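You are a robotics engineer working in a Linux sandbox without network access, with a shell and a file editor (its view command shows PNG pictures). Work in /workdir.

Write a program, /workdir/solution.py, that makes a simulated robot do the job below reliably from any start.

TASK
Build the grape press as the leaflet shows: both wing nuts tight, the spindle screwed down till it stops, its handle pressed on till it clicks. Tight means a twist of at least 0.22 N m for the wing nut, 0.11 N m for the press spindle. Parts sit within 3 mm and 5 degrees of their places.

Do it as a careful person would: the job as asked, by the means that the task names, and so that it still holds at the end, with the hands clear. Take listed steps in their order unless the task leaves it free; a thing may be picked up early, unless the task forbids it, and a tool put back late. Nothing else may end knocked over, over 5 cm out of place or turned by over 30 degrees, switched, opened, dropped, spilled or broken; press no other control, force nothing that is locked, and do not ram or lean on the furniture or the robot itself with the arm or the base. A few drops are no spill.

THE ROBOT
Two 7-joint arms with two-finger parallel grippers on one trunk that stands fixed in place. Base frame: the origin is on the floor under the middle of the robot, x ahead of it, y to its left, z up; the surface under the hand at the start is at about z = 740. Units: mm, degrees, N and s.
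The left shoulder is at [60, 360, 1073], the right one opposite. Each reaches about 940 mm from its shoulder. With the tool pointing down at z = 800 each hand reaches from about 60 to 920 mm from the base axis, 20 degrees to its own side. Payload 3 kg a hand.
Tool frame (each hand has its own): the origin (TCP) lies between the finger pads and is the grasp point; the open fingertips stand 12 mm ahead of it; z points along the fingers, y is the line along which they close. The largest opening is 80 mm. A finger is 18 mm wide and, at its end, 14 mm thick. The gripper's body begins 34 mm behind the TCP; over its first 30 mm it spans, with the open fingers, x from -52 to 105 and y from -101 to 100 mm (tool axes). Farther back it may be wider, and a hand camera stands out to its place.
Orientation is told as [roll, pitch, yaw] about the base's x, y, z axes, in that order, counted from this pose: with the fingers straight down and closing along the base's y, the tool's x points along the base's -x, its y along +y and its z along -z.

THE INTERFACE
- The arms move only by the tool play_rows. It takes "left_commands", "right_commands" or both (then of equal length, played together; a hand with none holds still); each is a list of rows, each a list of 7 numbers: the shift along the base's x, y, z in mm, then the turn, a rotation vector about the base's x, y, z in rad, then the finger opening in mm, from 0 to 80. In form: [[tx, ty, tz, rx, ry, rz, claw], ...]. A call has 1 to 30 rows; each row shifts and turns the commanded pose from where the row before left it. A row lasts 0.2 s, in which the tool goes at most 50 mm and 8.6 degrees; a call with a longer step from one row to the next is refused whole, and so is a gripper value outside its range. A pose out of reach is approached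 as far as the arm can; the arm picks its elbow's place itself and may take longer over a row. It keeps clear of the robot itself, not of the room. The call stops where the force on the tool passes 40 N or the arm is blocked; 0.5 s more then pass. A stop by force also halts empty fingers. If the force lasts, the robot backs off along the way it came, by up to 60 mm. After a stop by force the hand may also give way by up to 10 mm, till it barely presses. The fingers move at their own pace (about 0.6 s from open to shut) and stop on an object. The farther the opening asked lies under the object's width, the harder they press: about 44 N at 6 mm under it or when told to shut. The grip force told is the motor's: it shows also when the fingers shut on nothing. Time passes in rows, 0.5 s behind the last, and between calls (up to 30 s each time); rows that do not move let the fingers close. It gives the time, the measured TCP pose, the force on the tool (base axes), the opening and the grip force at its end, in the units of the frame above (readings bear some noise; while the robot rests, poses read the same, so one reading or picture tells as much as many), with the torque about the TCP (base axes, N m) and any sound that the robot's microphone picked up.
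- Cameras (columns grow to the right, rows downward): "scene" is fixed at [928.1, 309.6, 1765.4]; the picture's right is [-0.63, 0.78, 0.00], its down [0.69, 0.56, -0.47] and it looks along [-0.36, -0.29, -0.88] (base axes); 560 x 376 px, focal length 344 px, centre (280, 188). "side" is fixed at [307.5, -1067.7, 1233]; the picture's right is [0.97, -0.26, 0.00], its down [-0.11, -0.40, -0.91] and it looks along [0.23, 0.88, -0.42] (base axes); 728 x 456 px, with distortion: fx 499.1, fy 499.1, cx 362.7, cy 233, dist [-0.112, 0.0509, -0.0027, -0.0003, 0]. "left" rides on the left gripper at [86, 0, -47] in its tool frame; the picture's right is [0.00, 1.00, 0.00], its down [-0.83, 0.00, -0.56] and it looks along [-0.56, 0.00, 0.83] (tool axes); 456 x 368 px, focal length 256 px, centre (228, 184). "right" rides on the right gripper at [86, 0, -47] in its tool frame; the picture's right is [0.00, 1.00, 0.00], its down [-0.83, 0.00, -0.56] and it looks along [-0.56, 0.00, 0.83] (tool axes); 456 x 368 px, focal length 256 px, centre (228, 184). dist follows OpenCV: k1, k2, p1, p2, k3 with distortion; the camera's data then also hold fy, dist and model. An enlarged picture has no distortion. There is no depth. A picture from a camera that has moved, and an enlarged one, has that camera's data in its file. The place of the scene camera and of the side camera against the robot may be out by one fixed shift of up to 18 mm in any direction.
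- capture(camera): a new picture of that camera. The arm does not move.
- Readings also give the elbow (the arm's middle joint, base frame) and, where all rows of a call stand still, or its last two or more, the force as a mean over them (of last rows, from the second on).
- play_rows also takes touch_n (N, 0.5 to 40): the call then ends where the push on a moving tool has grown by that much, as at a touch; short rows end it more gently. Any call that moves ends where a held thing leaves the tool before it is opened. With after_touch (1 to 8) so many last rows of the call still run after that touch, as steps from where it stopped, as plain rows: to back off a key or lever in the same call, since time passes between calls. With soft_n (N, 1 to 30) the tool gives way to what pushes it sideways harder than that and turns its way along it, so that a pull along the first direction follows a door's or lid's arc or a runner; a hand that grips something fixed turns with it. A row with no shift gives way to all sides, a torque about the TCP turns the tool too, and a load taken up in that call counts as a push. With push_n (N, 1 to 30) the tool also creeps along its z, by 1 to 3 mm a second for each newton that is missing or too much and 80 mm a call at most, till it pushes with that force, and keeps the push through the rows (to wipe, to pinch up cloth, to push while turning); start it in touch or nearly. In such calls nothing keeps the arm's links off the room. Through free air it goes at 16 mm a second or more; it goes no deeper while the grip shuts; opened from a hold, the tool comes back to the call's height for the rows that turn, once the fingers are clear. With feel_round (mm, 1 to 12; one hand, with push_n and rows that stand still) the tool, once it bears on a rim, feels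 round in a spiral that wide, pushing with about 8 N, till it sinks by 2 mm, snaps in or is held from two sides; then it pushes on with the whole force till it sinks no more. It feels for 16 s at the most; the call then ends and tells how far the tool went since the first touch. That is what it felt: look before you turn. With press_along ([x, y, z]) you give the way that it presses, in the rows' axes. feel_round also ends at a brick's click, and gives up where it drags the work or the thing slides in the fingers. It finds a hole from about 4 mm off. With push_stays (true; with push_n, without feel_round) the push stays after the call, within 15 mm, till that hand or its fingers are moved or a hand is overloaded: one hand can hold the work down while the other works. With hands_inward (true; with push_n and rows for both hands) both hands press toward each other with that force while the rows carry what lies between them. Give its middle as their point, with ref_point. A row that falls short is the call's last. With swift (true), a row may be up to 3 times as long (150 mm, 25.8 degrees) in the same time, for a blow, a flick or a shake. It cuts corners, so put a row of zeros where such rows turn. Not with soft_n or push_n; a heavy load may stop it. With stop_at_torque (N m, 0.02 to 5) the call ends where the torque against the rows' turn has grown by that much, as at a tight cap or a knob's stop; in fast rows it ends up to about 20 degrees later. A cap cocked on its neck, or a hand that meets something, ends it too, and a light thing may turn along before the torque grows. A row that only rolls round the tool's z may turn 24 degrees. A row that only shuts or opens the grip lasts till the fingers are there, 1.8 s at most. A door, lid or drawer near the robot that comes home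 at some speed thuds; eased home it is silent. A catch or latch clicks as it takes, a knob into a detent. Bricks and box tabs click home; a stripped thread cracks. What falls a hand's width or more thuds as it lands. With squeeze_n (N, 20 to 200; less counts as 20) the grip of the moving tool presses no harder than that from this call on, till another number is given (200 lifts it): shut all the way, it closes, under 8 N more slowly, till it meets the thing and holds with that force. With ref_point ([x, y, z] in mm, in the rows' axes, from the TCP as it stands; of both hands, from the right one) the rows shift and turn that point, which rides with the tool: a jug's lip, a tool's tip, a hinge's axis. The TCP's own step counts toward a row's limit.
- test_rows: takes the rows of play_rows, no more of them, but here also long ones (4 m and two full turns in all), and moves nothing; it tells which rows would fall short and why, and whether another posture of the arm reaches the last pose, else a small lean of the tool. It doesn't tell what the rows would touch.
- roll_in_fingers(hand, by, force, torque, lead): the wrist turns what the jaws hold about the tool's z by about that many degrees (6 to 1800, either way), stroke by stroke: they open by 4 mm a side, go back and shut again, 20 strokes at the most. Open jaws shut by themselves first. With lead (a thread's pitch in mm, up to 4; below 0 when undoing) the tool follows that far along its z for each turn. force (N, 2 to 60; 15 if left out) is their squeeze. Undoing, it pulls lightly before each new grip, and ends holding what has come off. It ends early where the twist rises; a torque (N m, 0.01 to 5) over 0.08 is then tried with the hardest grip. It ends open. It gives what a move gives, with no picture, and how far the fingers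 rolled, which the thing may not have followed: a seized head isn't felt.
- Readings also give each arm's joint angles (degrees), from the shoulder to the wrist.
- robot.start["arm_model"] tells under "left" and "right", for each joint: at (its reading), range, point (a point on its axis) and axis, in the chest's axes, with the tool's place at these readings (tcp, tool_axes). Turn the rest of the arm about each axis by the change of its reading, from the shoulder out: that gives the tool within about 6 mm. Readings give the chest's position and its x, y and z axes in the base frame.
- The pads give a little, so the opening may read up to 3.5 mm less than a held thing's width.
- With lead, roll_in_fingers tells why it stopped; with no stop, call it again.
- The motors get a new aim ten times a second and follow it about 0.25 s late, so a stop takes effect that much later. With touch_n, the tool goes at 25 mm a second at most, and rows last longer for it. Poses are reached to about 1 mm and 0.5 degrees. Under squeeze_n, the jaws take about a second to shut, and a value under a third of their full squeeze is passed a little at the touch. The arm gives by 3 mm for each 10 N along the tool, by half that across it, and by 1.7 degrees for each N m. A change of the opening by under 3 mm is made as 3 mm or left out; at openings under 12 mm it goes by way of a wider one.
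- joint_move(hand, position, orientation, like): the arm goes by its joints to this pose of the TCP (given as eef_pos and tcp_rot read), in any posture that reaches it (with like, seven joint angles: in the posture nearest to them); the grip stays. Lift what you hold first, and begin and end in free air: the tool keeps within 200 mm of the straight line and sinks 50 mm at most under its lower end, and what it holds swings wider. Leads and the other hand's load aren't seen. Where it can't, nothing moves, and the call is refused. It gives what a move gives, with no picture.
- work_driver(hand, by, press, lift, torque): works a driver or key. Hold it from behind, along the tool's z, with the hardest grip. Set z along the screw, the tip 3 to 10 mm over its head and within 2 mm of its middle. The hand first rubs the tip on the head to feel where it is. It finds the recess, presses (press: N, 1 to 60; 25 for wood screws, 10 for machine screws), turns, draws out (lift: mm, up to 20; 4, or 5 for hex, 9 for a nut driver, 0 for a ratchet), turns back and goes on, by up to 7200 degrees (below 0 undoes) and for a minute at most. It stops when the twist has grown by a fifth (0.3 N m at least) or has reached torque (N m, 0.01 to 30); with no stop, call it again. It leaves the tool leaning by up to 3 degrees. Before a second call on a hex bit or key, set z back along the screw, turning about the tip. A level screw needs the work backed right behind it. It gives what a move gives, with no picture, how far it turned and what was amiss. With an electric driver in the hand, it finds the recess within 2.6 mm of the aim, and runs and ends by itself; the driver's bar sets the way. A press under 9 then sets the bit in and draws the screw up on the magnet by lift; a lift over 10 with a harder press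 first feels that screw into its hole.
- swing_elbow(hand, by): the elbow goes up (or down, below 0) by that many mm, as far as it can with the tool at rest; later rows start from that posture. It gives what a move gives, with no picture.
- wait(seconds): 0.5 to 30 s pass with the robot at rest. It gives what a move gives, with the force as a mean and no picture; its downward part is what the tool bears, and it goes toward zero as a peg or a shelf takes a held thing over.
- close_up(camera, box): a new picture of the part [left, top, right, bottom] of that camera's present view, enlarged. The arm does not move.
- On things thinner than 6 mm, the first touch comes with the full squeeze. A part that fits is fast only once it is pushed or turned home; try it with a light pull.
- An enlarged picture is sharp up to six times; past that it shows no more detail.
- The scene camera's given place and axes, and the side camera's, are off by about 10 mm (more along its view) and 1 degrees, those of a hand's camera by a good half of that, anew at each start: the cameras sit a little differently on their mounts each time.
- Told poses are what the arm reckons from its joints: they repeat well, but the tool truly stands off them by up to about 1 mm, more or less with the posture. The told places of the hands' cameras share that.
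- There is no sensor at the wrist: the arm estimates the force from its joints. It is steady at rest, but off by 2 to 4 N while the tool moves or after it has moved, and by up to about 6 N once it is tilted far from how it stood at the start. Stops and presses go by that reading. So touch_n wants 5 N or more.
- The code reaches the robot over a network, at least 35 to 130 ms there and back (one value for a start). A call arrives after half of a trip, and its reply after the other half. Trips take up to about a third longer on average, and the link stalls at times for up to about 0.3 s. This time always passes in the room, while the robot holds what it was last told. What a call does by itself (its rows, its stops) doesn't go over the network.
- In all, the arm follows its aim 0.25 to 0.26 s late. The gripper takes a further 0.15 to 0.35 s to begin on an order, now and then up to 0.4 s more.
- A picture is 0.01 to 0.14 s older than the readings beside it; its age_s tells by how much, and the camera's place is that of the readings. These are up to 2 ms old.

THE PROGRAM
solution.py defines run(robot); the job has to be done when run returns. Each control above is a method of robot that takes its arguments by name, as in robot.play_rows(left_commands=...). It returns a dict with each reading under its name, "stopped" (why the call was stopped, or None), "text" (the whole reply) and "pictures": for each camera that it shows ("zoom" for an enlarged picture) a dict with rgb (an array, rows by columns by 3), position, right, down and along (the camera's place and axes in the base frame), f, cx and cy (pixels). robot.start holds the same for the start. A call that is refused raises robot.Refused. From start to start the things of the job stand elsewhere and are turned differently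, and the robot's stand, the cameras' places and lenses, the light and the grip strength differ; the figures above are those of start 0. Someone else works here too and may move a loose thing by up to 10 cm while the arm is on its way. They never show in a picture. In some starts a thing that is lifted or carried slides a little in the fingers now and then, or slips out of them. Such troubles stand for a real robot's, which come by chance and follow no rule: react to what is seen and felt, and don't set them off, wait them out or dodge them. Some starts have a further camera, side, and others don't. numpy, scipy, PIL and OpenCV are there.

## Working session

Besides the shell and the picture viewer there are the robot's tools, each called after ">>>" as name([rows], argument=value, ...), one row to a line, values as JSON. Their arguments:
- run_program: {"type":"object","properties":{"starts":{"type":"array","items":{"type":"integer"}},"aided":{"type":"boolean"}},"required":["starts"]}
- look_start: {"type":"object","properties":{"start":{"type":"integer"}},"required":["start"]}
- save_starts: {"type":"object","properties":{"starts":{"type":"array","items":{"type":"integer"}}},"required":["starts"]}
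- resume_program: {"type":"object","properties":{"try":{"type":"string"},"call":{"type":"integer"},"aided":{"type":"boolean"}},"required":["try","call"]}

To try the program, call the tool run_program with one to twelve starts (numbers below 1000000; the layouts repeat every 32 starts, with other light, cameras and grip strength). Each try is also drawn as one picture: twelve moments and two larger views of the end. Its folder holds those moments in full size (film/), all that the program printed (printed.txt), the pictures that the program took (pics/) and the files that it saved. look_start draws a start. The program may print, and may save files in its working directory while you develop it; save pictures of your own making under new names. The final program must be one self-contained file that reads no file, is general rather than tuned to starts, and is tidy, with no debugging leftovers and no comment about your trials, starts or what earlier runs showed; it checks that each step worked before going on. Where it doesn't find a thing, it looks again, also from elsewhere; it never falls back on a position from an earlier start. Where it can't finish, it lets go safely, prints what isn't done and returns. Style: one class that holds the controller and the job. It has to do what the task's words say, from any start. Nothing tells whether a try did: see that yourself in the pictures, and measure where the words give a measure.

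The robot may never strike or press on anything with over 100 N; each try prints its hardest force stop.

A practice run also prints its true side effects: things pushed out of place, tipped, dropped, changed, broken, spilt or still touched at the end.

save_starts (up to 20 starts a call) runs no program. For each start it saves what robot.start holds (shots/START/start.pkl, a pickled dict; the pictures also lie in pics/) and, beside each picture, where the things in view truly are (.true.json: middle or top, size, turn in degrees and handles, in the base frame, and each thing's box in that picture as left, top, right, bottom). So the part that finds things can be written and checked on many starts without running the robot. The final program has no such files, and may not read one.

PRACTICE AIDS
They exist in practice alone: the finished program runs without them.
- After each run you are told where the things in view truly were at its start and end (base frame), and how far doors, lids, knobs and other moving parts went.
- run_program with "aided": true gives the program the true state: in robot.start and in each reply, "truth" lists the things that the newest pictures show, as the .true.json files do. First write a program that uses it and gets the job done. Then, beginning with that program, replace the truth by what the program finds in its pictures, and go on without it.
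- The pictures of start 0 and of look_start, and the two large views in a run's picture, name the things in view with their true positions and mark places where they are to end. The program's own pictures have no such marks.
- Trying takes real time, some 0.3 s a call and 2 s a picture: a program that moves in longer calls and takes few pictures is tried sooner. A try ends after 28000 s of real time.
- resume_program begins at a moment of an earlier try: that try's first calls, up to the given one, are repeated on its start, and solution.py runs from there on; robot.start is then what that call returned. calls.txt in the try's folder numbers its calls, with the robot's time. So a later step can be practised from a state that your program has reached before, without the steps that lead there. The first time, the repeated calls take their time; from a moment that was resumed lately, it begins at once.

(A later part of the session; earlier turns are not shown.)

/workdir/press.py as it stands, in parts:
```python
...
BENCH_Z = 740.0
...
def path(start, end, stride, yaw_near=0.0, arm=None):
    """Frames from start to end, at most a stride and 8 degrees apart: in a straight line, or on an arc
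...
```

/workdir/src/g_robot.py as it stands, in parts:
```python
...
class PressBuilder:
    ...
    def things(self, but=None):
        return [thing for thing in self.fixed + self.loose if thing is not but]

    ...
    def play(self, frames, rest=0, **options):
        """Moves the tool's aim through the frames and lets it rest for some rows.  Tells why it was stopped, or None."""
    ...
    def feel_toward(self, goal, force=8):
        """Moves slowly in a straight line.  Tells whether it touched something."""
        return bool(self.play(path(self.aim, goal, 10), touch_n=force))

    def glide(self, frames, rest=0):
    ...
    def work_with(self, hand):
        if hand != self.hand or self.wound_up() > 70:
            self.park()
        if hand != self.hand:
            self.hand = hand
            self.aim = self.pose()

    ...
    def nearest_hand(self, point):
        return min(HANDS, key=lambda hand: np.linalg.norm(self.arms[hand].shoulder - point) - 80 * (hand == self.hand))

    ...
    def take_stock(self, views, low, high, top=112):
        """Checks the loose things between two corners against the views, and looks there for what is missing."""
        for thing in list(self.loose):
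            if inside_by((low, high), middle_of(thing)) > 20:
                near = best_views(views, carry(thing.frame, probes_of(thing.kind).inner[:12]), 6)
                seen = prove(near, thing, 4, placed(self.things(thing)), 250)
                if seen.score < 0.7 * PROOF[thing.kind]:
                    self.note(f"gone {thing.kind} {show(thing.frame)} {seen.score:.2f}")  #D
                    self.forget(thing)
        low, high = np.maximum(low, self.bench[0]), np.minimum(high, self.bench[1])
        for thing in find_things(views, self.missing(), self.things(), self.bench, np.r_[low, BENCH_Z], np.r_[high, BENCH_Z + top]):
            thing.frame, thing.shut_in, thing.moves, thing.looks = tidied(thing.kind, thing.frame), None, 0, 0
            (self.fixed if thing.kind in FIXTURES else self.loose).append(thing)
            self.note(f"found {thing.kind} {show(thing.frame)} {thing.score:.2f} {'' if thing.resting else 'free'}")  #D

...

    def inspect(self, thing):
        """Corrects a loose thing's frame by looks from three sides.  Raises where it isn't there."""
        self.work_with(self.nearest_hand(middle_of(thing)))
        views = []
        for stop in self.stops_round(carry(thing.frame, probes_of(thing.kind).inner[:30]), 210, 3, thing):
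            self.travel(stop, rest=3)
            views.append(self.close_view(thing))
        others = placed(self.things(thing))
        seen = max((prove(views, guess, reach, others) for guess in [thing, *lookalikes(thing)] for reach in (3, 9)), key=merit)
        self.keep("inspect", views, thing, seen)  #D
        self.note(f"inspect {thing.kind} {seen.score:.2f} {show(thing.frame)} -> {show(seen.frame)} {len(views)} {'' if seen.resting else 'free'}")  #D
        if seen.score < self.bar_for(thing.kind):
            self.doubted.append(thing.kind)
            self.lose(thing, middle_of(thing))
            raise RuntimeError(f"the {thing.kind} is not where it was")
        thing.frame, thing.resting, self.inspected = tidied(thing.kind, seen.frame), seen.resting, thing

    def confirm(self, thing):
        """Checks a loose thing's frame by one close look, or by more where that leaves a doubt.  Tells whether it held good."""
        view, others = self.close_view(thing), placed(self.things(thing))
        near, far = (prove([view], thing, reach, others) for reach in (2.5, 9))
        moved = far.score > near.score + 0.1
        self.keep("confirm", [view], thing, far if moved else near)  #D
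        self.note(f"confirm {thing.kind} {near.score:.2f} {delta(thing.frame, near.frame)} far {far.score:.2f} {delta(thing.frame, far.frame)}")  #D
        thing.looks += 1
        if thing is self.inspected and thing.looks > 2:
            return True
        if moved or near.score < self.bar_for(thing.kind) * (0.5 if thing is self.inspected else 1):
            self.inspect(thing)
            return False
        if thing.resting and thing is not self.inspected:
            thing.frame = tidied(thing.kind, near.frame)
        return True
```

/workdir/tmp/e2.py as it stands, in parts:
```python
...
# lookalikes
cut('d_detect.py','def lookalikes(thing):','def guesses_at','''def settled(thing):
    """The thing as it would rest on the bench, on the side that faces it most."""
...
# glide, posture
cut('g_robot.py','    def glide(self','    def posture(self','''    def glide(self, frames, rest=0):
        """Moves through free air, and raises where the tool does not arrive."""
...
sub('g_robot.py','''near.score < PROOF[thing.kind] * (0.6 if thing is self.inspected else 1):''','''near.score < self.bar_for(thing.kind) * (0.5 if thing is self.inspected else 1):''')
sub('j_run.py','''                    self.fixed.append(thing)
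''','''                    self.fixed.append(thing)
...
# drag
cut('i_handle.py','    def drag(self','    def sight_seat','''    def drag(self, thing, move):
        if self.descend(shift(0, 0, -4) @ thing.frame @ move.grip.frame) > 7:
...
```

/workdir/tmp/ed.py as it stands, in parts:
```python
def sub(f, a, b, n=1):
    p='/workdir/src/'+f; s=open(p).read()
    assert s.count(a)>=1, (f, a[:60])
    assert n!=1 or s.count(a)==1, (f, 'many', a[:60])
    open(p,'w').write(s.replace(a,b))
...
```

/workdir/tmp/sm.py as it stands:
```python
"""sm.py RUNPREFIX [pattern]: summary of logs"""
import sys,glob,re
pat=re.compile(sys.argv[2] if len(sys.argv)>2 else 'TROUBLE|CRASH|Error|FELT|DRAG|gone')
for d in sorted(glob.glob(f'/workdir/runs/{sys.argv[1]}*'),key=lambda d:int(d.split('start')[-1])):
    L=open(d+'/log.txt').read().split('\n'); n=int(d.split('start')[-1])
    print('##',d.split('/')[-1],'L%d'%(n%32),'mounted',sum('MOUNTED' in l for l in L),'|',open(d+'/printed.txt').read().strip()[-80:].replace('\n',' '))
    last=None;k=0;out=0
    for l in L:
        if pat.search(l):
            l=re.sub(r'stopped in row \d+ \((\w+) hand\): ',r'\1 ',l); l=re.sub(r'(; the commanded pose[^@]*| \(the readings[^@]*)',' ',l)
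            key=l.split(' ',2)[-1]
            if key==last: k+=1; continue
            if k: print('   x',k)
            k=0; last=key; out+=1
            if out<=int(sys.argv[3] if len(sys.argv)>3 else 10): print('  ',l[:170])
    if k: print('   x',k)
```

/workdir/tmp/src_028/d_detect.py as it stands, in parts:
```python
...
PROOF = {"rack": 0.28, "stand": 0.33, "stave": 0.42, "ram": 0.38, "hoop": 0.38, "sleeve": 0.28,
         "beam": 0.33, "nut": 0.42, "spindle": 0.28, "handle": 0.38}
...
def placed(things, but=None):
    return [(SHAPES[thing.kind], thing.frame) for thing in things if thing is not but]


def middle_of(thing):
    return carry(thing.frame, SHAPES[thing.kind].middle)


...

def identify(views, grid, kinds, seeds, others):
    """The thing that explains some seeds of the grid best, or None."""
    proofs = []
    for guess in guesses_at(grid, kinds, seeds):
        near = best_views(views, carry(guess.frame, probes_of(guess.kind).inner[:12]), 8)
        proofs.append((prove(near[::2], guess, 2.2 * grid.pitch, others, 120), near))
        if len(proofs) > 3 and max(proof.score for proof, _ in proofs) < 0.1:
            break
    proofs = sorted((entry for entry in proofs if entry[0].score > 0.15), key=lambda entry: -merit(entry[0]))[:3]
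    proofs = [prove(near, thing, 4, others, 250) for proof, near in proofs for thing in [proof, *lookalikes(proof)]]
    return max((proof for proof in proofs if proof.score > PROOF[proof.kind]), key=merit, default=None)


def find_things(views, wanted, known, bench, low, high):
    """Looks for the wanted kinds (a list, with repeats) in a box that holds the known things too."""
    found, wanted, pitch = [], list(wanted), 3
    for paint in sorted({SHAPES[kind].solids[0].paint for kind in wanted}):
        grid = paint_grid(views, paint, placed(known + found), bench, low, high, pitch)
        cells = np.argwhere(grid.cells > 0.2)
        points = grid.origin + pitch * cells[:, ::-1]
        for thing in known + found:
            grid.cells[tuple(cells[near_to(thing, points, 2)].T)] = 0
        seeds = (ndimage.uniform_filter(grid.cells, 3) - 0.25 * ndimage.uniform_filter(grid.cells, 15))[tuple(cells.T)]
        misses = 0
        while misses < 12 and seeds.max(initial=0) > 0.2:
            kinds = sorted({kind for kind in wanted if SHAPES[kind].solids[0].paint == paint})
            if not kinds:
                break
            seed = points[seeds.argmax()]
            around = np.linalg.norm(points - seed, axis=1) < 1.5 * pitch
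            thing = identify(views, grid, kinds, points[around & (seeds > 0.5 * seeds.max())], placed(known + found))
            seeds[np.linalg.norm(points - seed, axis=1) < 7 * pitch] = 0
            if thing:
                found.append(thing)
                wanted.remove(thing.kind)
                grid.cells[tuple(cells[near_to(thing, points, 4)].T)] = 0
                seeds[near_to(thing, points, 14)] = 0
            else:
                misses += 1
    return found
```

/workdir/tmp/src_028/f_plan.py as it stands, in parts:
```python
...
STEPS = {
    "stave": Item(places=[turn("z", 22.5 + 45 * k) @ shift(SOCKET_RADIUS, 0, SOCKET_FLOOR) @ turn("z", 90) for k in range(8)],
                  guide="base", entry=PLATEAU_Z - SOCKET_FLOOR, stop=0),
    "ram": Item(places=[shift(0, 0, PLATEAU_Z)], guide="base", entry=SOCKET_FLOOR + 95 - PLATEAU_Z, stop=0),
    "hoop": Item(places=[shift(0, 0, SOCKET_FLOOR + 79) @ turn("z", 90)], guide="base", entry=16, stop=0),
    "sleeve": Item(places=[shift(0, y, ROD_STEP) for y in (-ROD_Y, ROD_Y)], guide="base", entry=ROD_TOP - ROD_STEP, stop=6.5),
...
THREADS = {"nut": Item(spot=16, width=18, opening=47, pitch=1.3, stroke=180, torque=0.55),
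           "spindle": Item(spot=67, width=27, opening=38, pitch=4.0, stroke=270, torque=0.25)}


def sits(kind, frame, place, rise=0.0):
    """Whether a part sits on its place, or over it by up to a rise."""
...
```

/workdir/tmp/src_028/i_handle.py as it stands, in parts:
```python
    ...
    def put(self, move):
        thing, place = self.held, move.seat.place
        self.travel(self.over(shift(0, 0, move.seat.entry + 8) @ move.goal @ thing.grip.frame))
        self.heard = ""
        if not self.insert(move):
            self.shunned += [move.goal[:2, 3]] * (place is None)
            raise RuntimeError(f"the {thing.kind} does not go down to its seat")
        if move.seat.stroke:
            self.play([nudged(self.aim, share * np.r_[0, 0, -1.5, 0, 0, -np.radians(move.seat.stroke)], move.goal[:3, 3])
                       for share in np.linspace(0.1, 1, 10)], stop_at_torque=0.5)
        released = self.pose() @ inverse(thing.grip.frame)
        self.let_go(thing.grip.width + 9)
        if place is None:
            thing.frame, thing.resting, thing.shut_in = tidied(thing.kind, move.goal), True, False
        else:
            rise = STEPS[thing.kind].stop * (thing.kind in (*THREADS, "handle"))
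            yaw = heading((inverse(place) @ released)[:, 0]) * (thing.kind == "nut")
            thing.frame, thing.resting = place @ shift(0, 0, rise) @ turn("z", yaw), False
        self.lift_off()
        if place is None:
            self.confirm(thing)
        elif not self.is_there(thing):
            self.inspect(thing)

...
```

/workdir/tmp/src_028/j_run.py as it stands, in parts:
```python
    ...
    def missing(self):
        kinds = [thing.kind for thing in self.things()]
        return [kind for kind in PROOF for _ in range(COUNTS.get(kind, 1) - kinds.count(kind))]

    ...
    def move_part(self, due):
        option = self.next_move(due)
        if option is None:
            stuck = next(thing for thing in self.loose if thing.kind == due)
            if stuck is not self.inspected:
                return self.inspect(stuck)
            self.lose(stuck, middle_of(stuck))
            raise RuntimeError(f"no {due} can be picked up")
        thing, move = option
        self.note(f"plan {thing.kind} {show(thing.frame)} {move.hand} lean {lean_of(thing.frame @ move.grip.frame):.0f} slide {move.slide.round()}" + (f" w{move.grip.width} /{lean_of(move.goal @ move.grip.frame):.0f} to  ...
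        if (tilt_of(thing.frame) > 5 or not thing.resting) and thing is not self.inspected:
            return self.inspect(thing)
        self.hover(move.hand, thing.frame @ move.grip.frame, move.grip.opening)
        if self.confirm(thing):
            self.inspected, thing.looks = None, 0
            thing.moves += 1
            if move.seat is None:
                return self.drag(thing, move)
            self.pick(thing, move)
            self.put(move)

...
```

```bash
cd /workdir; cat > tmp/e1.py <<'E'
from ed import *
sub('g_robot.py','''        """Moves slowly in a straight line.  Tells whether it touched something."""
        return bool(self.play(path(self.aim, goal, 10), touch_n=force))
''','''        """Moves slowly in a straight line, slowest near its end.  Tells whether it touched something."""
        frames = path(self.aim, goal, 2.5)
        return bool(self.play(frames[3:-6:4] + frames[-6:], touch_n=force))
''')
sub('j_run.py','''            rise = STEPS[thing.kind].stop * (thing.kind in (*THREADS, "handle"))
''','''            rise = (STEPS[thing.kind].entry - 5) * (thing.kind in DRIVEN)
''')
sub('i_handle.py','''rise = STEPS[thing.kind].stop * (thing.kind in (*THREADS, "handle"))''','''rise = STEPS[thing.kind].stop * (thing.kind in DRIVEN)''')
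sub('f_plan.py','''torque=0.25)}
''','''torque=0.25)}
# The parts that are driven home once they are put on.
DRIVEN = (*THREADS, "handle")
''')
sub('g_robot.py','''    def inspect(self, thing):
        """Corrects a loose thing's frame by looks from three sides.  Raises where it isn't there."""
        self.work_with(self.nearest_hand(middle_of(thing)))
''','''    def inspect(self, thing, hand):
        """Corrects a loose thing's frame by a hand's looks from three sides.  Raises where it isn't there."""
        self.work_with(hand)
''')
sub('g_robot.py','''            self.inspect(thing)
''','''            self.inspect(thing, self.hand)
''')
sub('i_handle.py','self.inspect(thing)','self.inspect(thing, self.hand)')
sub('j_run.py','self.inspect(stuck)','self.inspect(stuck, self.nearest_hand(middle_of(stuck)))')
sub('j_run.py','return self.inspect(thing)','return self.inspect(thing, move.hand)')
# searches get more lenient
sub('d_detect.py','def identify(views, grid, kinds, seeds, others):','def identify(views, grid, kinds, seeds, others, strictness):')
sub('d_detect.py','if proof.score > PROOF[proof.kind])','if proof.score > strictness * PROOF[proof.kind])')
sub('d_detect.py','def find_things(views, wanted, known, bench, low, high):','def find_things(views, wanted, known, bench, low, high, strictness=1.0):')
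sub('d_detect.py','''seeds.max())], placed(known + found))''','''seeds.max())], placed(known + found), strictness)''')
sub('g_robot.py','''        for thing in find_things(views, self.missing(), self.things(), self.bench, np.r_[low, BENCH_Z], np.r_[high, BENCH_Z + top]):
''','''        box, strictness = (np.r_[low, BENCH_Z], np.r_[high, BENCH_Z + top]), 1 - 0.05 * self.searches
        for thing in find_things(views, self.missing(), self.things(), self.bench, *box, strictness):
''')
E
cd tmp; python e1.py; cd ..; python -c "import dev"
cat > tmp/final.py <<'E'
"""final.py: writes the self-contained solution.py"""
import glob,re
s=''.join(l for f in sorted(glob.glob('/workdir/src/*.py')) if 'z_dev' not in f for l in open(f) if not l.rstrip().endswith('#D'))
open('/workdir/solution.py','w').write(s.rstrip()+'\n'); print(s.count('\n'),'lines')
E
cat tmp/wrap.py; grep -n "inspect(" src/*.py; head -c 600 src/a_geom.py
```

```text
import sys,os; sys.path.insert(0,'/workdir')
os.environ['OMP_NUM_THREADS']='1'
from press import *
def run(robot):
    j=PressBuilder(robot)
    try: j.run()
    except Exception: j.note('CRASH '+traceback.format_exc()); print(traceback.format_exc()[-300:])
src/g_robot.py:320:    def inspect(self, thing, hand):
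src/g_robot.py:348:            self.inspect(thing, self.hand)
src/i_handle.py:131:            self.inspect(thing, self.hand)
src/j_run.py:39:                return self.inspect(stuck, self.nearest_hand(middle_of(stuck)))
src/j_run.py:45:            return self.inspect(thing, move.hand)
from contextlib import suppress
from functools import cache, partial
from itertools import islice, product
from types import SimpleNamespace as Item

import cv2
import numpy as np
from scipy import ndimage
from scipy.spatial import ConvexHull, cKDTree
from scipy.spatial.transform import Rotation

# Rigid frames are 4 x 4 matrices; lengths are in mm, angles in degrees.


def shift(x, y=0.0, z=0.0):
    frame = np.eye(4)
    frame[:3, 3] = x if np.ndim(x) else (x, y, z)
    return frame


def spin(rotvec):
    frame = np.eye(4)
    frame[:3, :3] = Rotation.from_rotvec(rotvec).as_matrix()
    ret
```

>>> run_program(starts=[48,49,50,51,52,53,54,55,56,57,58,59])

```text
start 48: the program ran to its end; ended at 1357 s after 894 calls; force stops 0; side effects: none; picture: runs/029_start48/film.png
truly, at the start (base frame, mm): oak stave middle [421.0, 197.0, 787.0], turned 1.0 degrees; oak stave middle [454.0, 10.0, 787.0], turned 143.0 degrees; oak stave middle [522.0, -22.0, 787.0], turned 79.0 degrees; oak stave middle [596.0, 427.0, 787.0], turned -59.0 degrees; oak stave middle [743.0, 90.0, 787.0], turned -10.0 degrees; oak stave middle [595.0, 146.0, 787.0], turned 98.0 degrees; oak stave middle [682.0, 373.0, 787.0], turned 2.0 degrees; oak stave middle [664.0, 241.0, 787.0], turned 126.0 degrees; wooden ram middle [762.0, 307.0, 781.0], turned 76.0 degrees; iron hoop middle [857.0, -144.0, 748.0], turned -8.0 degrees; spacer sleeve middle [517.0, 44.0, 758.0], turned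 120.0 degrees; spacer sleeve middle [700.0, -168.0, 758.0], turned 61.0 degrees; oak crossbeam middle [446.0, -286.0, 752.0], turned -95.0 degrees; wing nut middle [633.0, -228.0, 750.0], turned -143.0 degrees; wing nut middle [524.0, -163.0, 750.0], turned -8.0 degrees; press spindle middle [731.0, -461.0, 751.0], turned -167.0 degrees
truly, at the end (base frame, mm): oak stave middle [591.0, 19.0, 829.0], turned -113.0 degrees; oak stave middle [683.0, 19.0, 829.0], turned -68.0 degrees; oak stave middle [656.0, -46.0, 829.0], turned -158.0 degrees; oak stave middle [591.0, -19.0, 829.0], turned -67.0 degrees; oak stave middle [618.0, 46.0, 829.0], turned -158.0 degrees; oak stave middle [618.0, -46.0, 829.0], turned 157.0 degrees; oak stave middle [656.0, 46.0, 829.0], turned -23.0 degrees; oak stave middle [684.0, -19.0, 829.0], turned 67.0 degrees; wooden ram middle [637.0, 0.0, 845.0], turned -74.0 degrees; iron hoop middle [637.0, 0.0, 869.0], turned -90.0 degrees; spacer sleeve middle [636.0, 98.0, 873.0], turned -37.0 degrees; spacer sleeve middle [636.0, -98.0, 873.0], turned -84.0 degrees; oak crossbeam middle [637.0, 1.0, 903.0], turned -90.0 degrees; wing nut middle [637.0, 98.0, 919.0], turned 165.0 degrees; wing nut middle [637.0, -98.0, 919.0], turned -21.0 degrees; press spindle middle [637.0, 1.0, 930.0], turned -74.0 degrees
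The press is built.

start 49: the program ran to its end; ended at 764 s after 353 calls; force stops 0; side effects: none; picture: runs/029_start49/film.png
truly, at the start (base frame, mm): oak stave middle [298.0, 175.0, 787.0], turned -173.0 degrees; oak stave middle [224.0, 232.0, 787.0], turned -91.0 degrees; oak stave middle [309.0, 44.0, 787.0], turned 13.0 degrees; oak stave middle [290.0, 124.0, 787.0], turned 99.0 degrees; oak stave middle [503.0, 326.0, 787.0], turned -81.0 degrees; oak stave middle [278.0, 308.0, 787.0], turned 61.0 degrees; oak stave middle [503.0, 401.0, 787.0], turned 102.0 degrees; oak stave middle [263.0, 435.0, 747.0], turned -88.0 degrees; wooden ram middle [562.0, 105.0, 781.0], turned 104.0 degrees; iron hoop middle [602.0, -56.0, 748.0], turned 73.0 degrees; spacer sleeve middle [470.0, -65.0, 758.0], turned 139.0 degrees; spacer sleeve middle [423.0, -129.0, 758.0], turned 44.0 degrees; oak crossbeam middle [258.0, -139.0, 752.0], turned -85.0 degrees; wing nut middle [427.0, -192.0, 750.0], turned 172.0 degrees; wing nut middle [360.0, -48.0, 750.0], turned 88.0 degrees; press spindle middle [403.0, -425.0, 751.0], turned -79.0 degrees
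truly, at the end (base frame, mm): oak stave middle [391.0, 119.0, 829.0], turned 68.0 degrees; oak stave middle [224.0, 232.0, 787.0], turned -91.0 degrees; oak stave middle [456.0, 54.0, 829.0], turned 22.0 degrees; oak stave middle [483.0, 119.0, 829.0], turned 112.0 degrees; oak stave middle [391.0, 81.0, 829.0], turned -67.0 degrees; oak stave middle [278.0, 308.0, 787.0], turned 61.0 degrees; oak stave middle [483.0, 81.0, 829.0], turned 68.0 degrees; oak stave middle [263.0, 435.0, 747.0], turned -88.0 degrees; wooden ram middle [562.0, 105.0, 781.0], turned 104.0 degrees; iron hoop middle [602.0, -56.0, 748.0], turned 73.0 degrees; spacer sleeve middle [423.0, -129.0, 758.0], turned 44.0 degrees; oak crossbeam middle [258.0, -139.0, 752.0], turned -85.0 degrees; wing nut middle [360.0, -48.0, 750.0], turned 88.0 degrees; press spindle middle [403.0, -425.0, 751.0], turned -79.0 degrees; cross handle middle [321.0, -360.0, 750.0], turned 117.0 degrees; oil font middle [347.0, -890.0, 755.0], turned -90.0 degrees
Not done: stave, ram, hoop, sleeve, beam, nut, spindle, handle

start 50: the program ran to its end; ended at 1363 s after 865 calls; force stops 0; side effects: none; picture: runs/029_start50/film.png
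truly, at the start (base frame, mm): oak stave middle [338.0, 136.0, 787.0], turned -114.0 degrees; oak stave middle [656.0, 18.0, 787.0], turned 151.0 degrees; oak stave middle [315.0, 4.0, 787.0], turned 5.0 degrees; oak stave middle [438.0, 351.0, 787.0], turned -43.0 degrees; oak stave middle [325.0, 64.0, 787.0], turned -74.0 degrees; oak stave middle [654.0, 223.0, 787.0], turned -12.0 degrees; oak stave middle [645.0, 97.0, 787.0], turned -173.0 degrees; oak stave middle [433.0, 217.0, 799.0], turned -170.0 degrees; wooden ram middle [663.0, -61.0, 781.0], turned 75.0 degrees; iron hoop middle [695.0, -318.0, 748.0], turned 15.0 degrees; spacer sleeve middle [485.0, -320.0, 758.0], turned 43.0 degrees; spacer sleeve middle [492.0, -399.0, 758.0], turned 32.0 degrees; oak crossbeam middle [359.0, -368.0, 752.0], turned -87.0 degrees; wing nut middle [411.0, -125.0, 750.0], turned -119.0 degrees; wing nut middle [384.0, -193.0, 750.0], turned 122.0 degrees; press spindle middle [655.0, -301.0, 759.0], turned 7.0 degrees
truly, at the end (base frame, mm): oak stave middle [583.0, -81.0, 830.0], turned -68.0 degrees; oak stave middle [491.0, -119.0, 829.0], turned -68.0 degrees; oak stave middle [517.0, -54.0, 829.0], turned -158.0 degrees; oak stave middle [518.0, -146.0, 829.0], turned 157.0 degrees; oak stave middle [556.0, -146.0, 829.0], turned -157.0 degrees; oak stave middle [583.0, -120.0, 830.0], turned -113.0 degrees; oak stave middle [491.0, -81.0, 829.0], turned -113.0 degrees; oak stave middle [556.0, -54.0, 829.0], turned 158.0 degrees; wooden ram middle [537.0, -100.0, 845.0], turned 0.0 degrees; iron hoop middle [536.0, -100.0, 869.0], turned -90.0 degrees; spacer sleeve middle [537.0, -198.0, 873.0], turned -32.0 degrees; spacer sleeve middle [537.0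, -2.0, 873.0], turned -128.0 degrees; oak crossbeam middle [537.0, -101.0, 903.0], turned -90.0 degrees; wing nut middle [537.0, -2.0, 919.0], turned -90.0 degrees; wing nut middle [537.0, -198.0, 919.0], turned -104.0 degrees; press spindle middle [537.0, -101.0, 930.0], turned -77.0 degrees
The press is built.

start 51: the program ran to its end; ended at 1370 s after 885 calls; force stops 0; side effects: none; picture: runs/029_start51/film.png
truly, at the start (base frame, mm): oak stave middle [359.0, 199.0, 787.0], turned 127.0 degrees; oak stave middle [261.0, 276.0, 787.0], turned -117.0 degrees; oak stave middle [658.0, 215.0, 787.0], turned 45.0 degrees; oak stave middle [582.0, 381.0, 787.0], turned -112.0 degrees; oak stave middle [555.0, 209.0, 787.0], turned 120.0 degrees; oak stave middle [590.0, 55.0, 787.0], turned -83.0 degrees; oak stave middle [495.0, 272.0, 787.0], turned 99.0 degrees; oak stave middle [380.0, -36.0, 787.0], turned 133.0 degrees; wooden ram middle [579.0, 295.0, 781.0], turned -84.0 degrees; iron hoop middle [721.0, -107.0, 748.0], turned -122.0 degrees; spacer sleeve middle [316.0, 114.0, 758.0], turned 51.0 degrees; spacer sleeve middle [275.0, -95.0, 758.0], turned -143.0 degrees; oak crossbeam middle [350.0, -326.0, 752.0], turned 79.0 degrees; wing nut middle [312.0, -166.0, 750.0], turned 95.0 degrees; wing nut middle [306.0, -7.0, 750.0], turned -91.0 degrees; press spindle middle [673.0, -121.0, 761.0], turned 65.0 degrees
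truly, at the end (base frame, mm): oak stave middle [441.0, 69.0, 829.0], turned 67.0 degrees; oak stave middle [468.0, 96.0, 829.0], turned 22.0 degrees; oak stave middle [441.0, 31.0, 829.0], turned -67.0 degrees; oak stave middle [533.0, 30.0, 829.0], turned -113.0 degrees; oak stave middle [506.0, 4.0, 829.0], turned 23.0 degrees; oak stave middle [468.0, 3.0, 829.0], turned 158.0 degrees; oak stave middle [507.0, 96.0, 829.0], turned 157.0 degrees; oak stave middle [533.0, 69.0, 829.0], turned -68.0 degrees; wooden ram middle [487.0, 50.0, 845.0], turned -115.0 degrees; iron hoop middle [487.0, 50.0, 869.0], turned 90.0 degrees; spacer sleeve middle [487.0, 148.0, 873.0], turned 51.0 degrees; spacer sleeve middle [486.0, -48.0, 873.0], turned 67.0 degrees; oak crossbeam middle [487.0, 49.0, 903.0], turned 90.0 degrees; wing nut middle [487.0, -48.0, 919.0], turned 72.0 degrees; wing nut middle [487.0, 148.0, 919.0], turned 147.0 degrees; press spindle middle [487.0, 49.0, 930.0], turned -84.0 degrees
The press is built.

start 52: the program ran to its end; ended at 1279 s after 825 calls; force stops 0; side effects: none; picture: runs/029_start52/film.png
truly, at the start (base frame, mm): oak stave middle [726.0, 150.0, 787.0], turned 140.0 degrees; oak stave middle [740.0, 64.0, 787.0], turned 46.0 degrees; oak stave middle [519.0, 119.0, 787.0], turned 29.0 degrees; oak stave middle [764.0, 293.0, 787.0], turned 180.0 degrees; oak stave middle [701.0, 367.0, 787.0], turned 149.0 degrees; oak stave middle [504.0, 17.0, 787.0], turned -67.0 degrees; oak stave middle [814.0, 110.0, 787.0], turned -30.0 degrees; oak stave middle [472.0, 406.0, 787.0], turned 11.0 degrees; wooden ram middle [791.0, -28.0, 781.0], turned 60.0 degrees; iron hoop middle [794.0, -234.0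, 748.0], turned -94.0 degrees; spacer sleeve middle [671.0, -160.0, 758.0], turned 38.0 degrees; spacer sleeve middle [855.0, -442.0, 758.0], turned 145.0 degrees; oak crossbeam middle [434.0, -251.0, 752.0], turned -92.0 degrees; wing nut middle [501.0, -314.0, 750.0], turned -9.0 degrees; wing nut middle [571.0, -132.0, 750.0], turned 27.0 degrees; press spindle middle [540.0, -426.0, 751.0], turned -138.0 degrees
truly, at the end (base frame, mm): oak stave middle [656.0, -46.0, 829.0], turned -158.0 degrees; oak stave middle [618.0, -46.0, 829.0], turned 157.0 degrees; oak stave middle [591.0, 19.0, 829.0], turned -113.0 degrees; oak stave middle [683.0, -20.0, 829.0], turned 68.0 degrees; oak stave middle [591.0, -19.0, 829.0], turned 112.0 degrees; oak stave middle [684.0, 19.0, 829.0], turned -68.0 degrees; oak stave middle [656.0, 46.0, 829.0], turned 158.0 degrees; oak stave middle [618.0, 46.0, 829.0], turned -158.0 degrees; wooden ram middle [639.0, -2.0, 845.0], turned -90.0 degrees; iron hoop middle [637.0, 0.0, 869.0], turned -90.0 degrees; spacer sleeve middle [637.0, 97.0, 873.0], turned -38.0 degrees; spacer sleeve middle [637.0, -99.0, 873.0], turned -7.0 degrees; oak crossbeam middle [637.0, -1.0, 903.0], turned -90.0 degrees; wing nut middle [637.0, -98.0, 919.0], turned -16.0 degrees; wing nut middle [637.0, 98.0, 919.0], turned -17.0 degrees; press spindle middle [637.0, -1.0, 930.0], turned -45.0 degrees
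The press is built.

start 53: the program ran to its end; ended at 1228 s after 825 calls; force stops 0; side effects: none; picture: runs/029_start53/film.png
truly, at the start (base frame, mm): oak stave middle [486.0, 196.0, 787.0], turned 86.0 degrees; oak stave middle [428.0, 202.0, 787.0], turned -118.0 degrees; oak stave middle [398.0, 396.0, 787.0], turned -120.0 degrees; oak stave middle [652.0, 461.0, 787.0], turned 171.0 degrees; oak stave middle [727.0, 463.0, 787.0], turned -13.0 degrees; oak stave middle [398.0, 454.0, 787.0], turned 138.0 degrees; oak stave middle [742.0, 138.0, 787.0], turned -61.0 degrees; oak stave middle [663.0, 505.0, 787.0], turned 34.0 degrees; wooden ram middle [678.0, 346.0, 781.0], turned 143.0 degrees; iron hoop middle [718.0, -115.0, 748.0], turned -94.0 degrees; spacer sleeve middle [378.0, 185.0, 758.0], turned 42.0 degrees; spacer sleeve middle [558.0, 9.0, 758.0], turned -20.0 degrees; oak crossbeam middle [394.0, -76.0, 752.0], turned -95.0 degrees; wing nut middle [585.0, -94.0, 750.0], turned 105.0 degrees; wing nut middle [755.0, -225.0, 750.0], turned -150.0 degrees; press spindle middle [451.0, -84.0, 751.0], turned -92.0 degrees
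truly, at the end (base frame, mm): oak stave middle [568.0, 196.0, 829.0], turned -158.0 degrees; oak stave middle [633.0, 169.0, 829.0], turned 113.0 degrees; oak stave middle [541.0, 169.0, 829.0], turned -113.0 degrees; oak stave middle [606.0, 104.0, 829.0], turned -158.0 degrees; oak stave middle [541.0, 131.0, 829.0], turned -68.0 degrees; oak stave middle [568.0, 103.0, 829.0], turned -23.0 degrees; oak stave middle [633.0, 130.0, 829.0], turned -113.0 degrees; oak stave middle [606.0, 196.0, 829.0], turned -23.0 degrees; wooden ram middle [587.0, 150.0, 845.0], turned 173.0 degrees; iron hoop middle [587.0, 150.0, 869.0], turned 90.0 degrees; spacer sleeve middle [587.0, 52.0, 873.0], turned 39.0 degrees; spacer sleeve middle [587.0, 248.0, 873.0], turned -124.0 degrees; oak crossbeam middle [587.0, 150.0, 903.0], turned -90.0 degrees; wing nut middle [587.0, 248.0, 919.0], turned 117.0 degrees; wing nut middle [587.0, 52.0, 919.0], turned 165.0 degrees; press spindle middle [587.0, 150.0, 930.0], turned -28.0 degrees
The press is built.

start 54: the program ran to its end; ended at 1646 s after 1090 calls; force stops 0; side effects: none; picture: runs/029_start54/film.png
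truly, at the start (base frame, mm): oak stave middle [462.0, 329.0, 787.0], turned 143.0 degrees; oak stave middle [655.0, 373.0, 787.0], turned 80.0 degrees; oak stave middle [729.0, 392.0, 787.0], turned -25.0 degrees; oak stave middle [485.0, -14.0, 787.0], turned 5.0 degrees; oak stave middle [611.0, 540.0, 787.0], turned 39.0 degrees; oak stave middle [479.0, 525.0, 787.0], turned -161.0 degrees; oak stave middle [430.0, 447.0, 747.0], turned 76.0 degrees; oak stave middle [491.0, 214.0, 787.0], turned -131.0 degrees; wooden ram middle [749.0, 96.0, 781.0], turned 68.0 degrees; iron hoop middle [701.0, -124.0, 748.0], turned 3.0 degrees; spacer sleeve middle [524.0, 80.0, 758.0], turned 140.0 degrees; spacer sleeve middle [530.0, -3.0, 758.0], turned 179.0 degrees; oak crossbeam middle [481.0, -222.0, 752.0], turned -110.0 degrees; wing nut middle [452.0, 123.0, 750.0], turned 0.0 degrees; wing nut middle [856.0, -9.0, 750.0], turned 102.0 degrees; press spindle middle [697.0, -166.0, 760.0], turned 88.0 degrees
truly, at the end (base frame, mm): oak stave middle [656.0, 54.0, 829.0], turned -157.0 degrees; oak stave middle [656.0, 146.0, 829.0], turned -23.0 degrees; oak stave middle [683.0, 81.0, 829.0], turned -113.0 degrees; oak stave middle [591.0, 119.0, 829.0], turned 67.0 degrees; oak stave middle [591.0, 80.0, 829.0], turned -67.0 degrees; oak stave middle [618.0, 146.0, 829.0], turned 22.0 degrees; oak stave middle [618.0, 54.0, 829.0], turned 157.0 degrees; oak stave middle [683.0, 119.0, 830.0], turned 112.0 degrees; wooden ram middle [637.0, 100.0, 845.0], turned -82.0 degrees; iron hoop middle [638.0, 100.0, 869.0], turned -90.0 degrees; spacer sleeve middle [637.0, 2.0, 873.0], turned 139.0 degrees; spacer sleeve middle [638.0, 198.0, 873.0], turned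 179.0 degrees; oak crossbeam middle [637.0, 101.0, 903.0], turned -90.0 degrees; wing nut middle [637.0, 198.0, 919.0], turned 1.0 degrees; wing nut middle [637.0, 2.0, 919.0], turned 156.0 degrees; press spindle middle [637.0, 101.0, 930.0], turned 105.0 degrees
The press is built.

start 55: the program ran to its end; ended at 1216 s after 812 calls; force stops 0; side effects: none; picture: runs/029_start55/film.png
truly, at the start (base frame, mm): oak stave middle [657.0, 445.0, 787.0], turned 80.0 degrees; oak stave middle [466.0, 199.0, 787.0], turned 43.0 degrees; oak stave middle [693.0, 319.0, 787.0], turned -93.0 degrees; oak stave middle [474.0, 512.0, 787.0], turned 34.0 degrees; oak stave middle [751.0, 231.0, 787.0], turned 87.0 degrees; oak stave middle [641.0, 595.0, 787.0], turned 13.0 degrees; oak stave middle [622.0, 555.0, 787.0], turned 68.0 degrees; oak stave middle [537.0, 268.0, 787.0], turned -89.0 degrees; wooden ram middle [748.0, 419.0, 781.0], turned 50.0 degrees; iron hoop middle [792.0, -84.0, 748.0], turned -94.0 degrees; spacer sleeve middle [798.0, 75.0, 758.0], turned 165.0 degrees; spacer sleeve middle [573.0, -117.0, 758.0], turned -28.0 degrees; oak crossbeam middle [530.0, -47.0, 752.0], turned 179.0 degrees; wing nut middle [755.0, 133.0, 750.0], turned -125.0 degrees; wing nut middle [519.0, 226.0, 750.0], turned 9.0 degrees; press spindle middle [593.0, -240.0, 751.0], turned -89.0 degrees
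truly, at the end (base frame, mm): oak stave middle [591.0, 169.0, 829.0], turned 67.0 degrees; oak stave middle [656.0, 103.0, 829.0], turned -157.0 degrees; oak stave middle [590.0, 131.0, 829.0], turned 112.0 degrees; oak stave middle [618.0, 196.0, 829.0], turned -158.0 degrees; oak stave middle [618.0, 104.0, 829.0], turned 158.0 degrees; oak stave middle [683.0, 131.0, 829.0], turned -113.0 degrees; oak stave middle [656.0, 196.0, 829.0], turned 158.0 degrees; oak stave middle [683.0, 169.0, 829.0], turned -67.0 degrees; wooden ram middle [637.0, 150.0, 845.0], turned -100.0 degrees; iron hoop middle [637.0, 150.0, 869.0], turned -90.0 degrees; spacer sleeve middle [637.0, 248.0, 873.0], turned 14.0 degrees; spacer sleeve middle [637.0, 52.0, 873.0], turned -173.0 degrees; oak crossbeam middle [637.0, 149.0, 903.0], turned -90.0 degrees; wing nut middle [637.0, 52.0, 919.0], turned -74.0 degrees; wing nut middle [637.0, 248.0, 919.0], turned 14.0 degrees; press spindle middle [637.0, 149.0, 930.0], turned -45.0 degrees
The press is built.

start 56: the program ran to its end; ended at 970 s after 498 calls; force stops 0; side effects: none; picture: runs/029_start56/film.png
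truly, at the start (base frame, mm): oak stave middle [390.0, 35.0, 787.0], turned 42.0 degrees; oak stave middle [420.0, 379.0, 787.0], turned -91.0 degrees; oak stave middle [562.0, 397.0, 787.0], turned -170.0 degrees; oak stave middle [349.0, 376.0, 787.0], turned 101.0 degrees; oak stave middle [704.0, 102.0, 787.0], turned 108.0 degrees; oak stave middle [353.0, 80.0, 787.0], turned -40.0 degrees; oak stave middle [397.0, 109.0, 787.0], turned -35.0 degrees; oak stave middle [646.0, -45.0, 787.0], turned 93.0 degrees; wooden ram middle [606.0, 263.0, 781.0], turned -55.0 degrees; iron hoop middle [828.0, -50.0, 748.0], turned -76.0 degrees; spacer sleeve middle [612.0, -267.0, 758.0], turned 52.0 degrees; spacer sleeve middle [458.0, 59.0, 758.0], turned 64.0 degrees; oak crossbeam middle [395.0, -317.0, 752.0], turned -109.0 degrees; wing nut middle [580.0, 136.0, 750.0], turned -176.0 degrees; wing nut middle [500.0, -161.0, 750.0], turned -39.0 degrees; press spindle middle [805.0, -175.0, 751.0], turned 9.0 degrees
truly, at the end (base frame, mm): oak stave middle [556.0, -46.0, 829.0], turned -157.0 degrees; oak stave middle [478.0, 378.0, 747.0], turned -91.0 degrees; oak stave middle [562.0, 397.0, 787.0], turned -170.0 degrees; oak stave middle [390.0, 386.0, 752.0], turned 98.0 degrees; oak stave middle [704.0, 102.0, 787.0], turned 108.0 degrees; oak stave middle [491.0, -19.0, 829.0], turned 112.0 degrees; oak stave middle [491.0, 19.0, 829.0], turned 68.0 degrees; oak stave middle [583.0, 19.0, 829.0], turned 113.0 degrees; wooden ram middle [606.0, 263.0, 781.0], turned -55.0 degrees; iron hoop middle [828.0, -50.0, 748.0], turned -76.0 degrees; spacer sleeve middle [612.0, -267.0, 758.0], turned 52.0 degrees; spacer sleeve middle [458.0, 59.0, 758.0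], turned 64.0 degrees; oak crossbeam middle [395.0, -317.0, 752.0], turned -109.0 degrees; wing nut middle [580.0, 136.0, 750.0], turned -176.0 degrees; wing nut middle [500.0, -161.0, 750.0], turned -39.0 degrees; press spindle middle [805.0, -175.0, 751.0], turned 9.0 degrees
Not done: stave, ram, hoop, sleeve, beam, nut, spindle, handle

start 57: the program ran to its end; ended at 1545 s after 1037 calls; force stops 0; side effects: none; picture: runs/029_start57/film.png
truly, at the start (base frame, mm): oak stave middle [628.0, 386.0, 787.0], turned 62.0 degrees; oak stave middle [682.0, 176.0, 787.0], turned -115.0 degrees; oak stave middle [367.0, 222.0, 787.0], turned 94.0 degrees; oak stave middle [765.0, 189.0, 787.0], turned -124.0 degrees; oak stave middle [685.0, 388.0, 787.0], turned -3.0 degrees; oak stave middle [431.0, 191.0, 787.0], turned -74.0 degrees; oak stave middle [378.0, 163.0, 787.0], turned 43.0 degrees; oak stave middle [415.0, 324.0, 787.0], turned 90.0 degrees; wooden ram middle [459.0, 102.0, 781.0], turned -106.0 degrees; iron hoop middle [650.0, -185.0, 748.0], turned -1.0 degrees; spacer sleeve middle [475.0, -39.0, 758.0], turned 149.0 degrees; spacer sleeve middle [496.0, 9.0, 758.0], turned -10.0 degrees; oak crossbeam middle [475.0, -349.0, 752.0], turned 62.0 degrees; wing nut middle [728.0, 21.0, 750.0], turned 22.0 degrees; wing nut middle [832.0, -44.0, 750.0], turned -59.0 degrees; press spindle middle [636.0, -193.0, 751.0], turned 66.0 degrees
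truly, at the end (base frame, mm): oak stave middle [633.0, 31.0, 829.0], turned 67.0 degrees; oak stave middle [606.0, 96.0, 829.0], turned -22.0 degrees; oak stave middle [541.0, 69.0, 829.0], turned 67.0 degrees; oak stave middle [606.0, 4.0, 829.0], turned 23.0 degrees; oak stave middle [568.0, 3.0, 829.0], turned 158.0 degrees; oak stave middle [541.0, 31.0, 829.0], turned 113.0 degrees; oak stave middle [568.0, 96.0, 829.0], turned 22.0 degrees; oak stave middle [633.0, 69.0, 829.0], turned 112.0 degrees; wooden ram middle [587.0, 49.0, 845.0], turned -106.0 degrees; iron hoop middle [587.0, 50.0, 869.0], turned 90.0 degrees; spacer sleeve middle [587.0, -47.0, 873.0], turned 66.0 degrees; spacer sleeve middle [586.0, 148.0, 873.0], turned -9.0 degrees; oak crossbeam middle [588.0, 49.0, 903.0], turned 90.0 degrees; wing nut middle [587.0, 148.0, 919.0], turned -165.0 degrees; wing nut middle [587.0, -48.0, 919.0], turned 165.0 degrees; press spindle middle [588.0, 49.0, 930.0], turned -120.0 degrees
The press is built.

start 58: the program ran to its end; ended at 1734 s after 1215 calls; force stops 0; side effects: none; picture: runs/029_start58/film.png
truly, at the start (base frame, mm): oak stave middle [393.0, 212.0, 787.0], turned 80.0 degrees; oak stave middle [663.0, 213.0, 787.0], turned -104.0 degrees; oak stave middle [579.0, 350.0, 787.0], turned -100.0 degrees; oak stave middle [713.0, 250.0, 787.0], turned -107.0 degrees; oak stave middle [478.0, 58.0, 747.0], turned 3.0 degrees; oak stave middle [744.0, 42.0, 787.0], turned 86.0 degrees; oak stave middle [508.0, 275.0, 799.0], turned 85.0 degrees; oak stave middle [619.0, 114.0, 787.0], turned 155.0 degrees; wooden ram middle [686.0, 376.0, 781.0], turned 94.0 degrees; iron hoop middle [726.0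, -221.0, 748.0], turned 30.0 degrees; spacer sleeve middle [364.0, -316.0, 758.0], turned -9.0 degrees; spacer sleeve middle [470.0, -168.0, 758.0], turned 63.0 degrees; oak crossbeam middle [424.0, -347.0, 752.0], turned -97.0 degrees; wing nut middle [546.0, -486.0, 750.0], turned -18.0 degrees; wing nut middle [555.0, -349.0, 750.0], turned -75.0 degrees; press spindle middle [824.0, -199.0, 754.0], turned -50.0 degrees
truly, at the end (base frame, mm): oak stave middle [633.0, -31.0, 829.0], turned 112.0 degrees; oak stave middle [568.0, -4.0, 829.0], turned 23.0 degrees; oak stave middle [633.0, -69.0, 830.0], turned 67.0 degrees; oak stave middle [606.0, -4.0, 829.0], turned 157.0 degrees; oak stave middle [568.0, -96.0, 829.0], turned -22.0 degrees; oak stave middle [541.0, -69.0, 829.0], turned -68.0 degrees; oak stave middle [541.0, -31.0, 830.0], turned 67.0 degrees; oak stave middle [606.0, -97.0, 830.0], turned 22.0 degrees; wooden ram middle [587.0, -51.0, 845.0], turned 19.0 degrees; iron hoop middle [586.0, -49.0, 869.0], turned 90.0 degrees; spacer sleeve middle [587.0, -148.0, 873.0], turned -83.0 degrees; spacer sleeve middle [587.0, 48.0, 873.0], turned -100.0 degrees; oak crossbeam middle [588.0, -50.0, 903.0], turned -90.0 degrees; wing nut middle [587.0, -148.0, 919.0], turned -16.0 degrees; wing nut middle [587.0, 48.0, 919.0], turned -105.0 degrees; press spindle middle [588.0, -50.0, 930.0], turned -92.0 degrees
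The press is built.

start 59: the program ran to its end; ended at 1499 s after 1030 calls; force stops 0; side effects: none; picture: runs/029_start59/film.png
truly, at the start (base frame, mm): oak stave middle [391.0, 249.0, 787.0], turned -174.0 degrees; oak stave middle [765.0, 330.0, 787.0], turned -163.0 degrees; oak stave middle [563.0, 231.0, 787.0], turned 179.0 degrees; oak stave middle [691.0, 133.0, 787.0], turned -153.0 degrees; oak stave middle [369.0, 387.0, 747.0], turned -77.0 degrees; oak stave middle [488.0, 225.0, 787.0], turned -86.0 degrees; oak stave middle [512.0, 436.0, 799.0], turned 69.0 degrees; oak stave middle [417.0, 498.0, 787.0], turned 150.0 degrees; wooden ram middle [658.0, 361.0, 781.0], turned 95.0 degrees; iron hoop middle [704.0, -123.0, 748.0], turned -68.0 degrees; spacer sleeve middle [691.0, 58.0, 758.0], turned 65.0 degrees; spacer sleeve middle [442.0, 27.0, 758.0], turned -157.0 degrees; oak crossbeam middle [429.0, -160.0, 752.0], turned 96.0 degrees; wing nut middle [758.0, 86.0, 750.0], turned 180.0 degrees; wing nut middle [424.0, 177.0, 750.0], turned -129.0 degrees; press spindle middle [769.0, -335.0, 751.0], turned -3.0 degrees
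truly, at the end (base frame, mm): oak stave middle [633.0, 119.0, 830.0], turned 112.0 degrees; oak stave middle [541.0, 81.0, 829.0], turned 113.0 degrees; oak stave middle [606.0, 146.0, 829.0], turned 158.0 degrees; oak stave middle [606.0, 54.0, 830.0], turned -157.0 degrees; oak stave middle [568.0, 54.0, 830.0], turned 158.0 degrees; oak stave middle [568.0, 146.0, 829.0], turned 22.0 degrees; oak stave middle [633.0, 81.0, 830.0], turned 68.0 degrees; oak stave middle [541.0, 119.0, 829.0], turned -112.0 degrees; wooden ram middle [587.0, 100.0, 845.0], turned -54.0 degrees; iron hoop middle [586.0, 100.0, 869.0], turned 90.0 degrees; spacer sleeve middle [588.0, 198.0, 873.0], turned 65.0 degrees; spacer sleeve middle [587.0, 1.0, 873.0], turned 129.0 degrees; oak crossbeam middle [587.0, 100.0, 903.0], turned 90.0 degrees; wing nut middle [587.0, 198.0, 919.0], turned -164.0 degrees; wing nut middle [587.0, 2.0, 919.0], turned -14.0 degrees; press spindle middle [587.0, 100.0, 930.0], turned -105.0 degrees
The press is built.
```

```bash
cd /workdir; python tmp/sm.py 029 'TROUBLE|CRASH|Error|FELT|DRAG|gone' 9
```

```text
## 029_start48 L16 mounted 17 | The press is built.
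   531 743 FELT beam left 1.2 d[-0.4 -0.2 0.2|-0.5 -0.2 2.8] F [ 0.8 -3.7  3. ]
## 029_start49 L17 mounted 5 | Not done: stave, ram, hoop, sleeve, beam, nut, spindle, handle
   302 438 TROUBLE the arm fell short @move_part>glide
   x 24
## 029_start50 L18 mounted 17 | The press is built.
## 029_start51 L19 mounted 17 | The press is built.
   699 1044 FELT nut left -0.6 d[-0.3 -0.3 -1.4|0.3 0.4 -0.0] F [-0.1 -1.4  1.5]
## 029_start52 L20 mounted 17 | The press is built.
## 029_start53 L21 mounted 17 | The press is built.
## 029_start54 L22 mounted 17 | The press is built.
   174 191 TROUBLE the fingers missed the sleeve @move_part>move_part
   212 232 gone sleeve (523.7 79.5 740.0 y0.0 t0.0) 0.00
   446 597 TROUBLE no stave can be picked up @move_part>step
   738 1040 FELT beam left 0.3 d[-0.1 0.7 0.1|-1.4 0.0 -0.2] F [-0.7 -1.6  2.1]
   944 1425 TROUBLE the spindle has caught on something @move_part>move_part
   1009 1499 FELT spindle left 0.2 d[-1.2 2.5 -0.2|1.2 0.7 -0.1] F [-2.2  0.9  1.2]
## 029_start55 L23 mounted 17 | The press is built.
   523 720 FELT beam left 0.4 d[-0.4 -0.5 -0.3|0.1 0.1 -0.0] F [-1.2  1.   1.1]
## 029_start56 L24 mounted 4 | Not done: stave, ram, hoop, sleeve, beam, nut, spindle, handle
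   266 355 TROUBLE the arm fell short @move_part>glide
   x 24
## 029_start57 L25 mounted 17 | The press is built.
   304 392 TROUBLE left the held thing left the tool @move_part>travel
   x 1
   462 588 plan stave (604.4 383.8 747.0 y-85.2 t90.0) left lean 0 slide [25.  0.  0.] DRAG
   471 604 plan stave (604.4 383.9 747.0 y-85.2 t90.0) left lean 0 slide [25.  0.  0.] DRAG
   727 983 FELT beam left -0.5 d[1.1 -1.4 -0.5|-1.3 0.1 -0.3] F [0.8 0.3 0.9]
   958 1409 FELT spindle left 0.7 d[-2.1 2.7 0.1|0.5 0.9 0.2] F [-1.6  2.8  2.4]
## 029_start58 L26 mounted 17 | The press is built.
   331 414 TROUBLE left the held thing left the tool @move_part>lift_off
   464 598 TROUBLE no stave can be picked up @move_part>step
   x 2
   735 968 TROUBLE right the held thing left the tool @move_part>lift_off
## 029_start59 L27 mounted 17 | The press is built.
   374 478 TROUBLE no stave can be picked up @move_part>step
   436 566 TROUBLE right the held thing left the tool @move_part>travel
   513 671 TROUBLE the stave is not where it was @move_part>confirm
```

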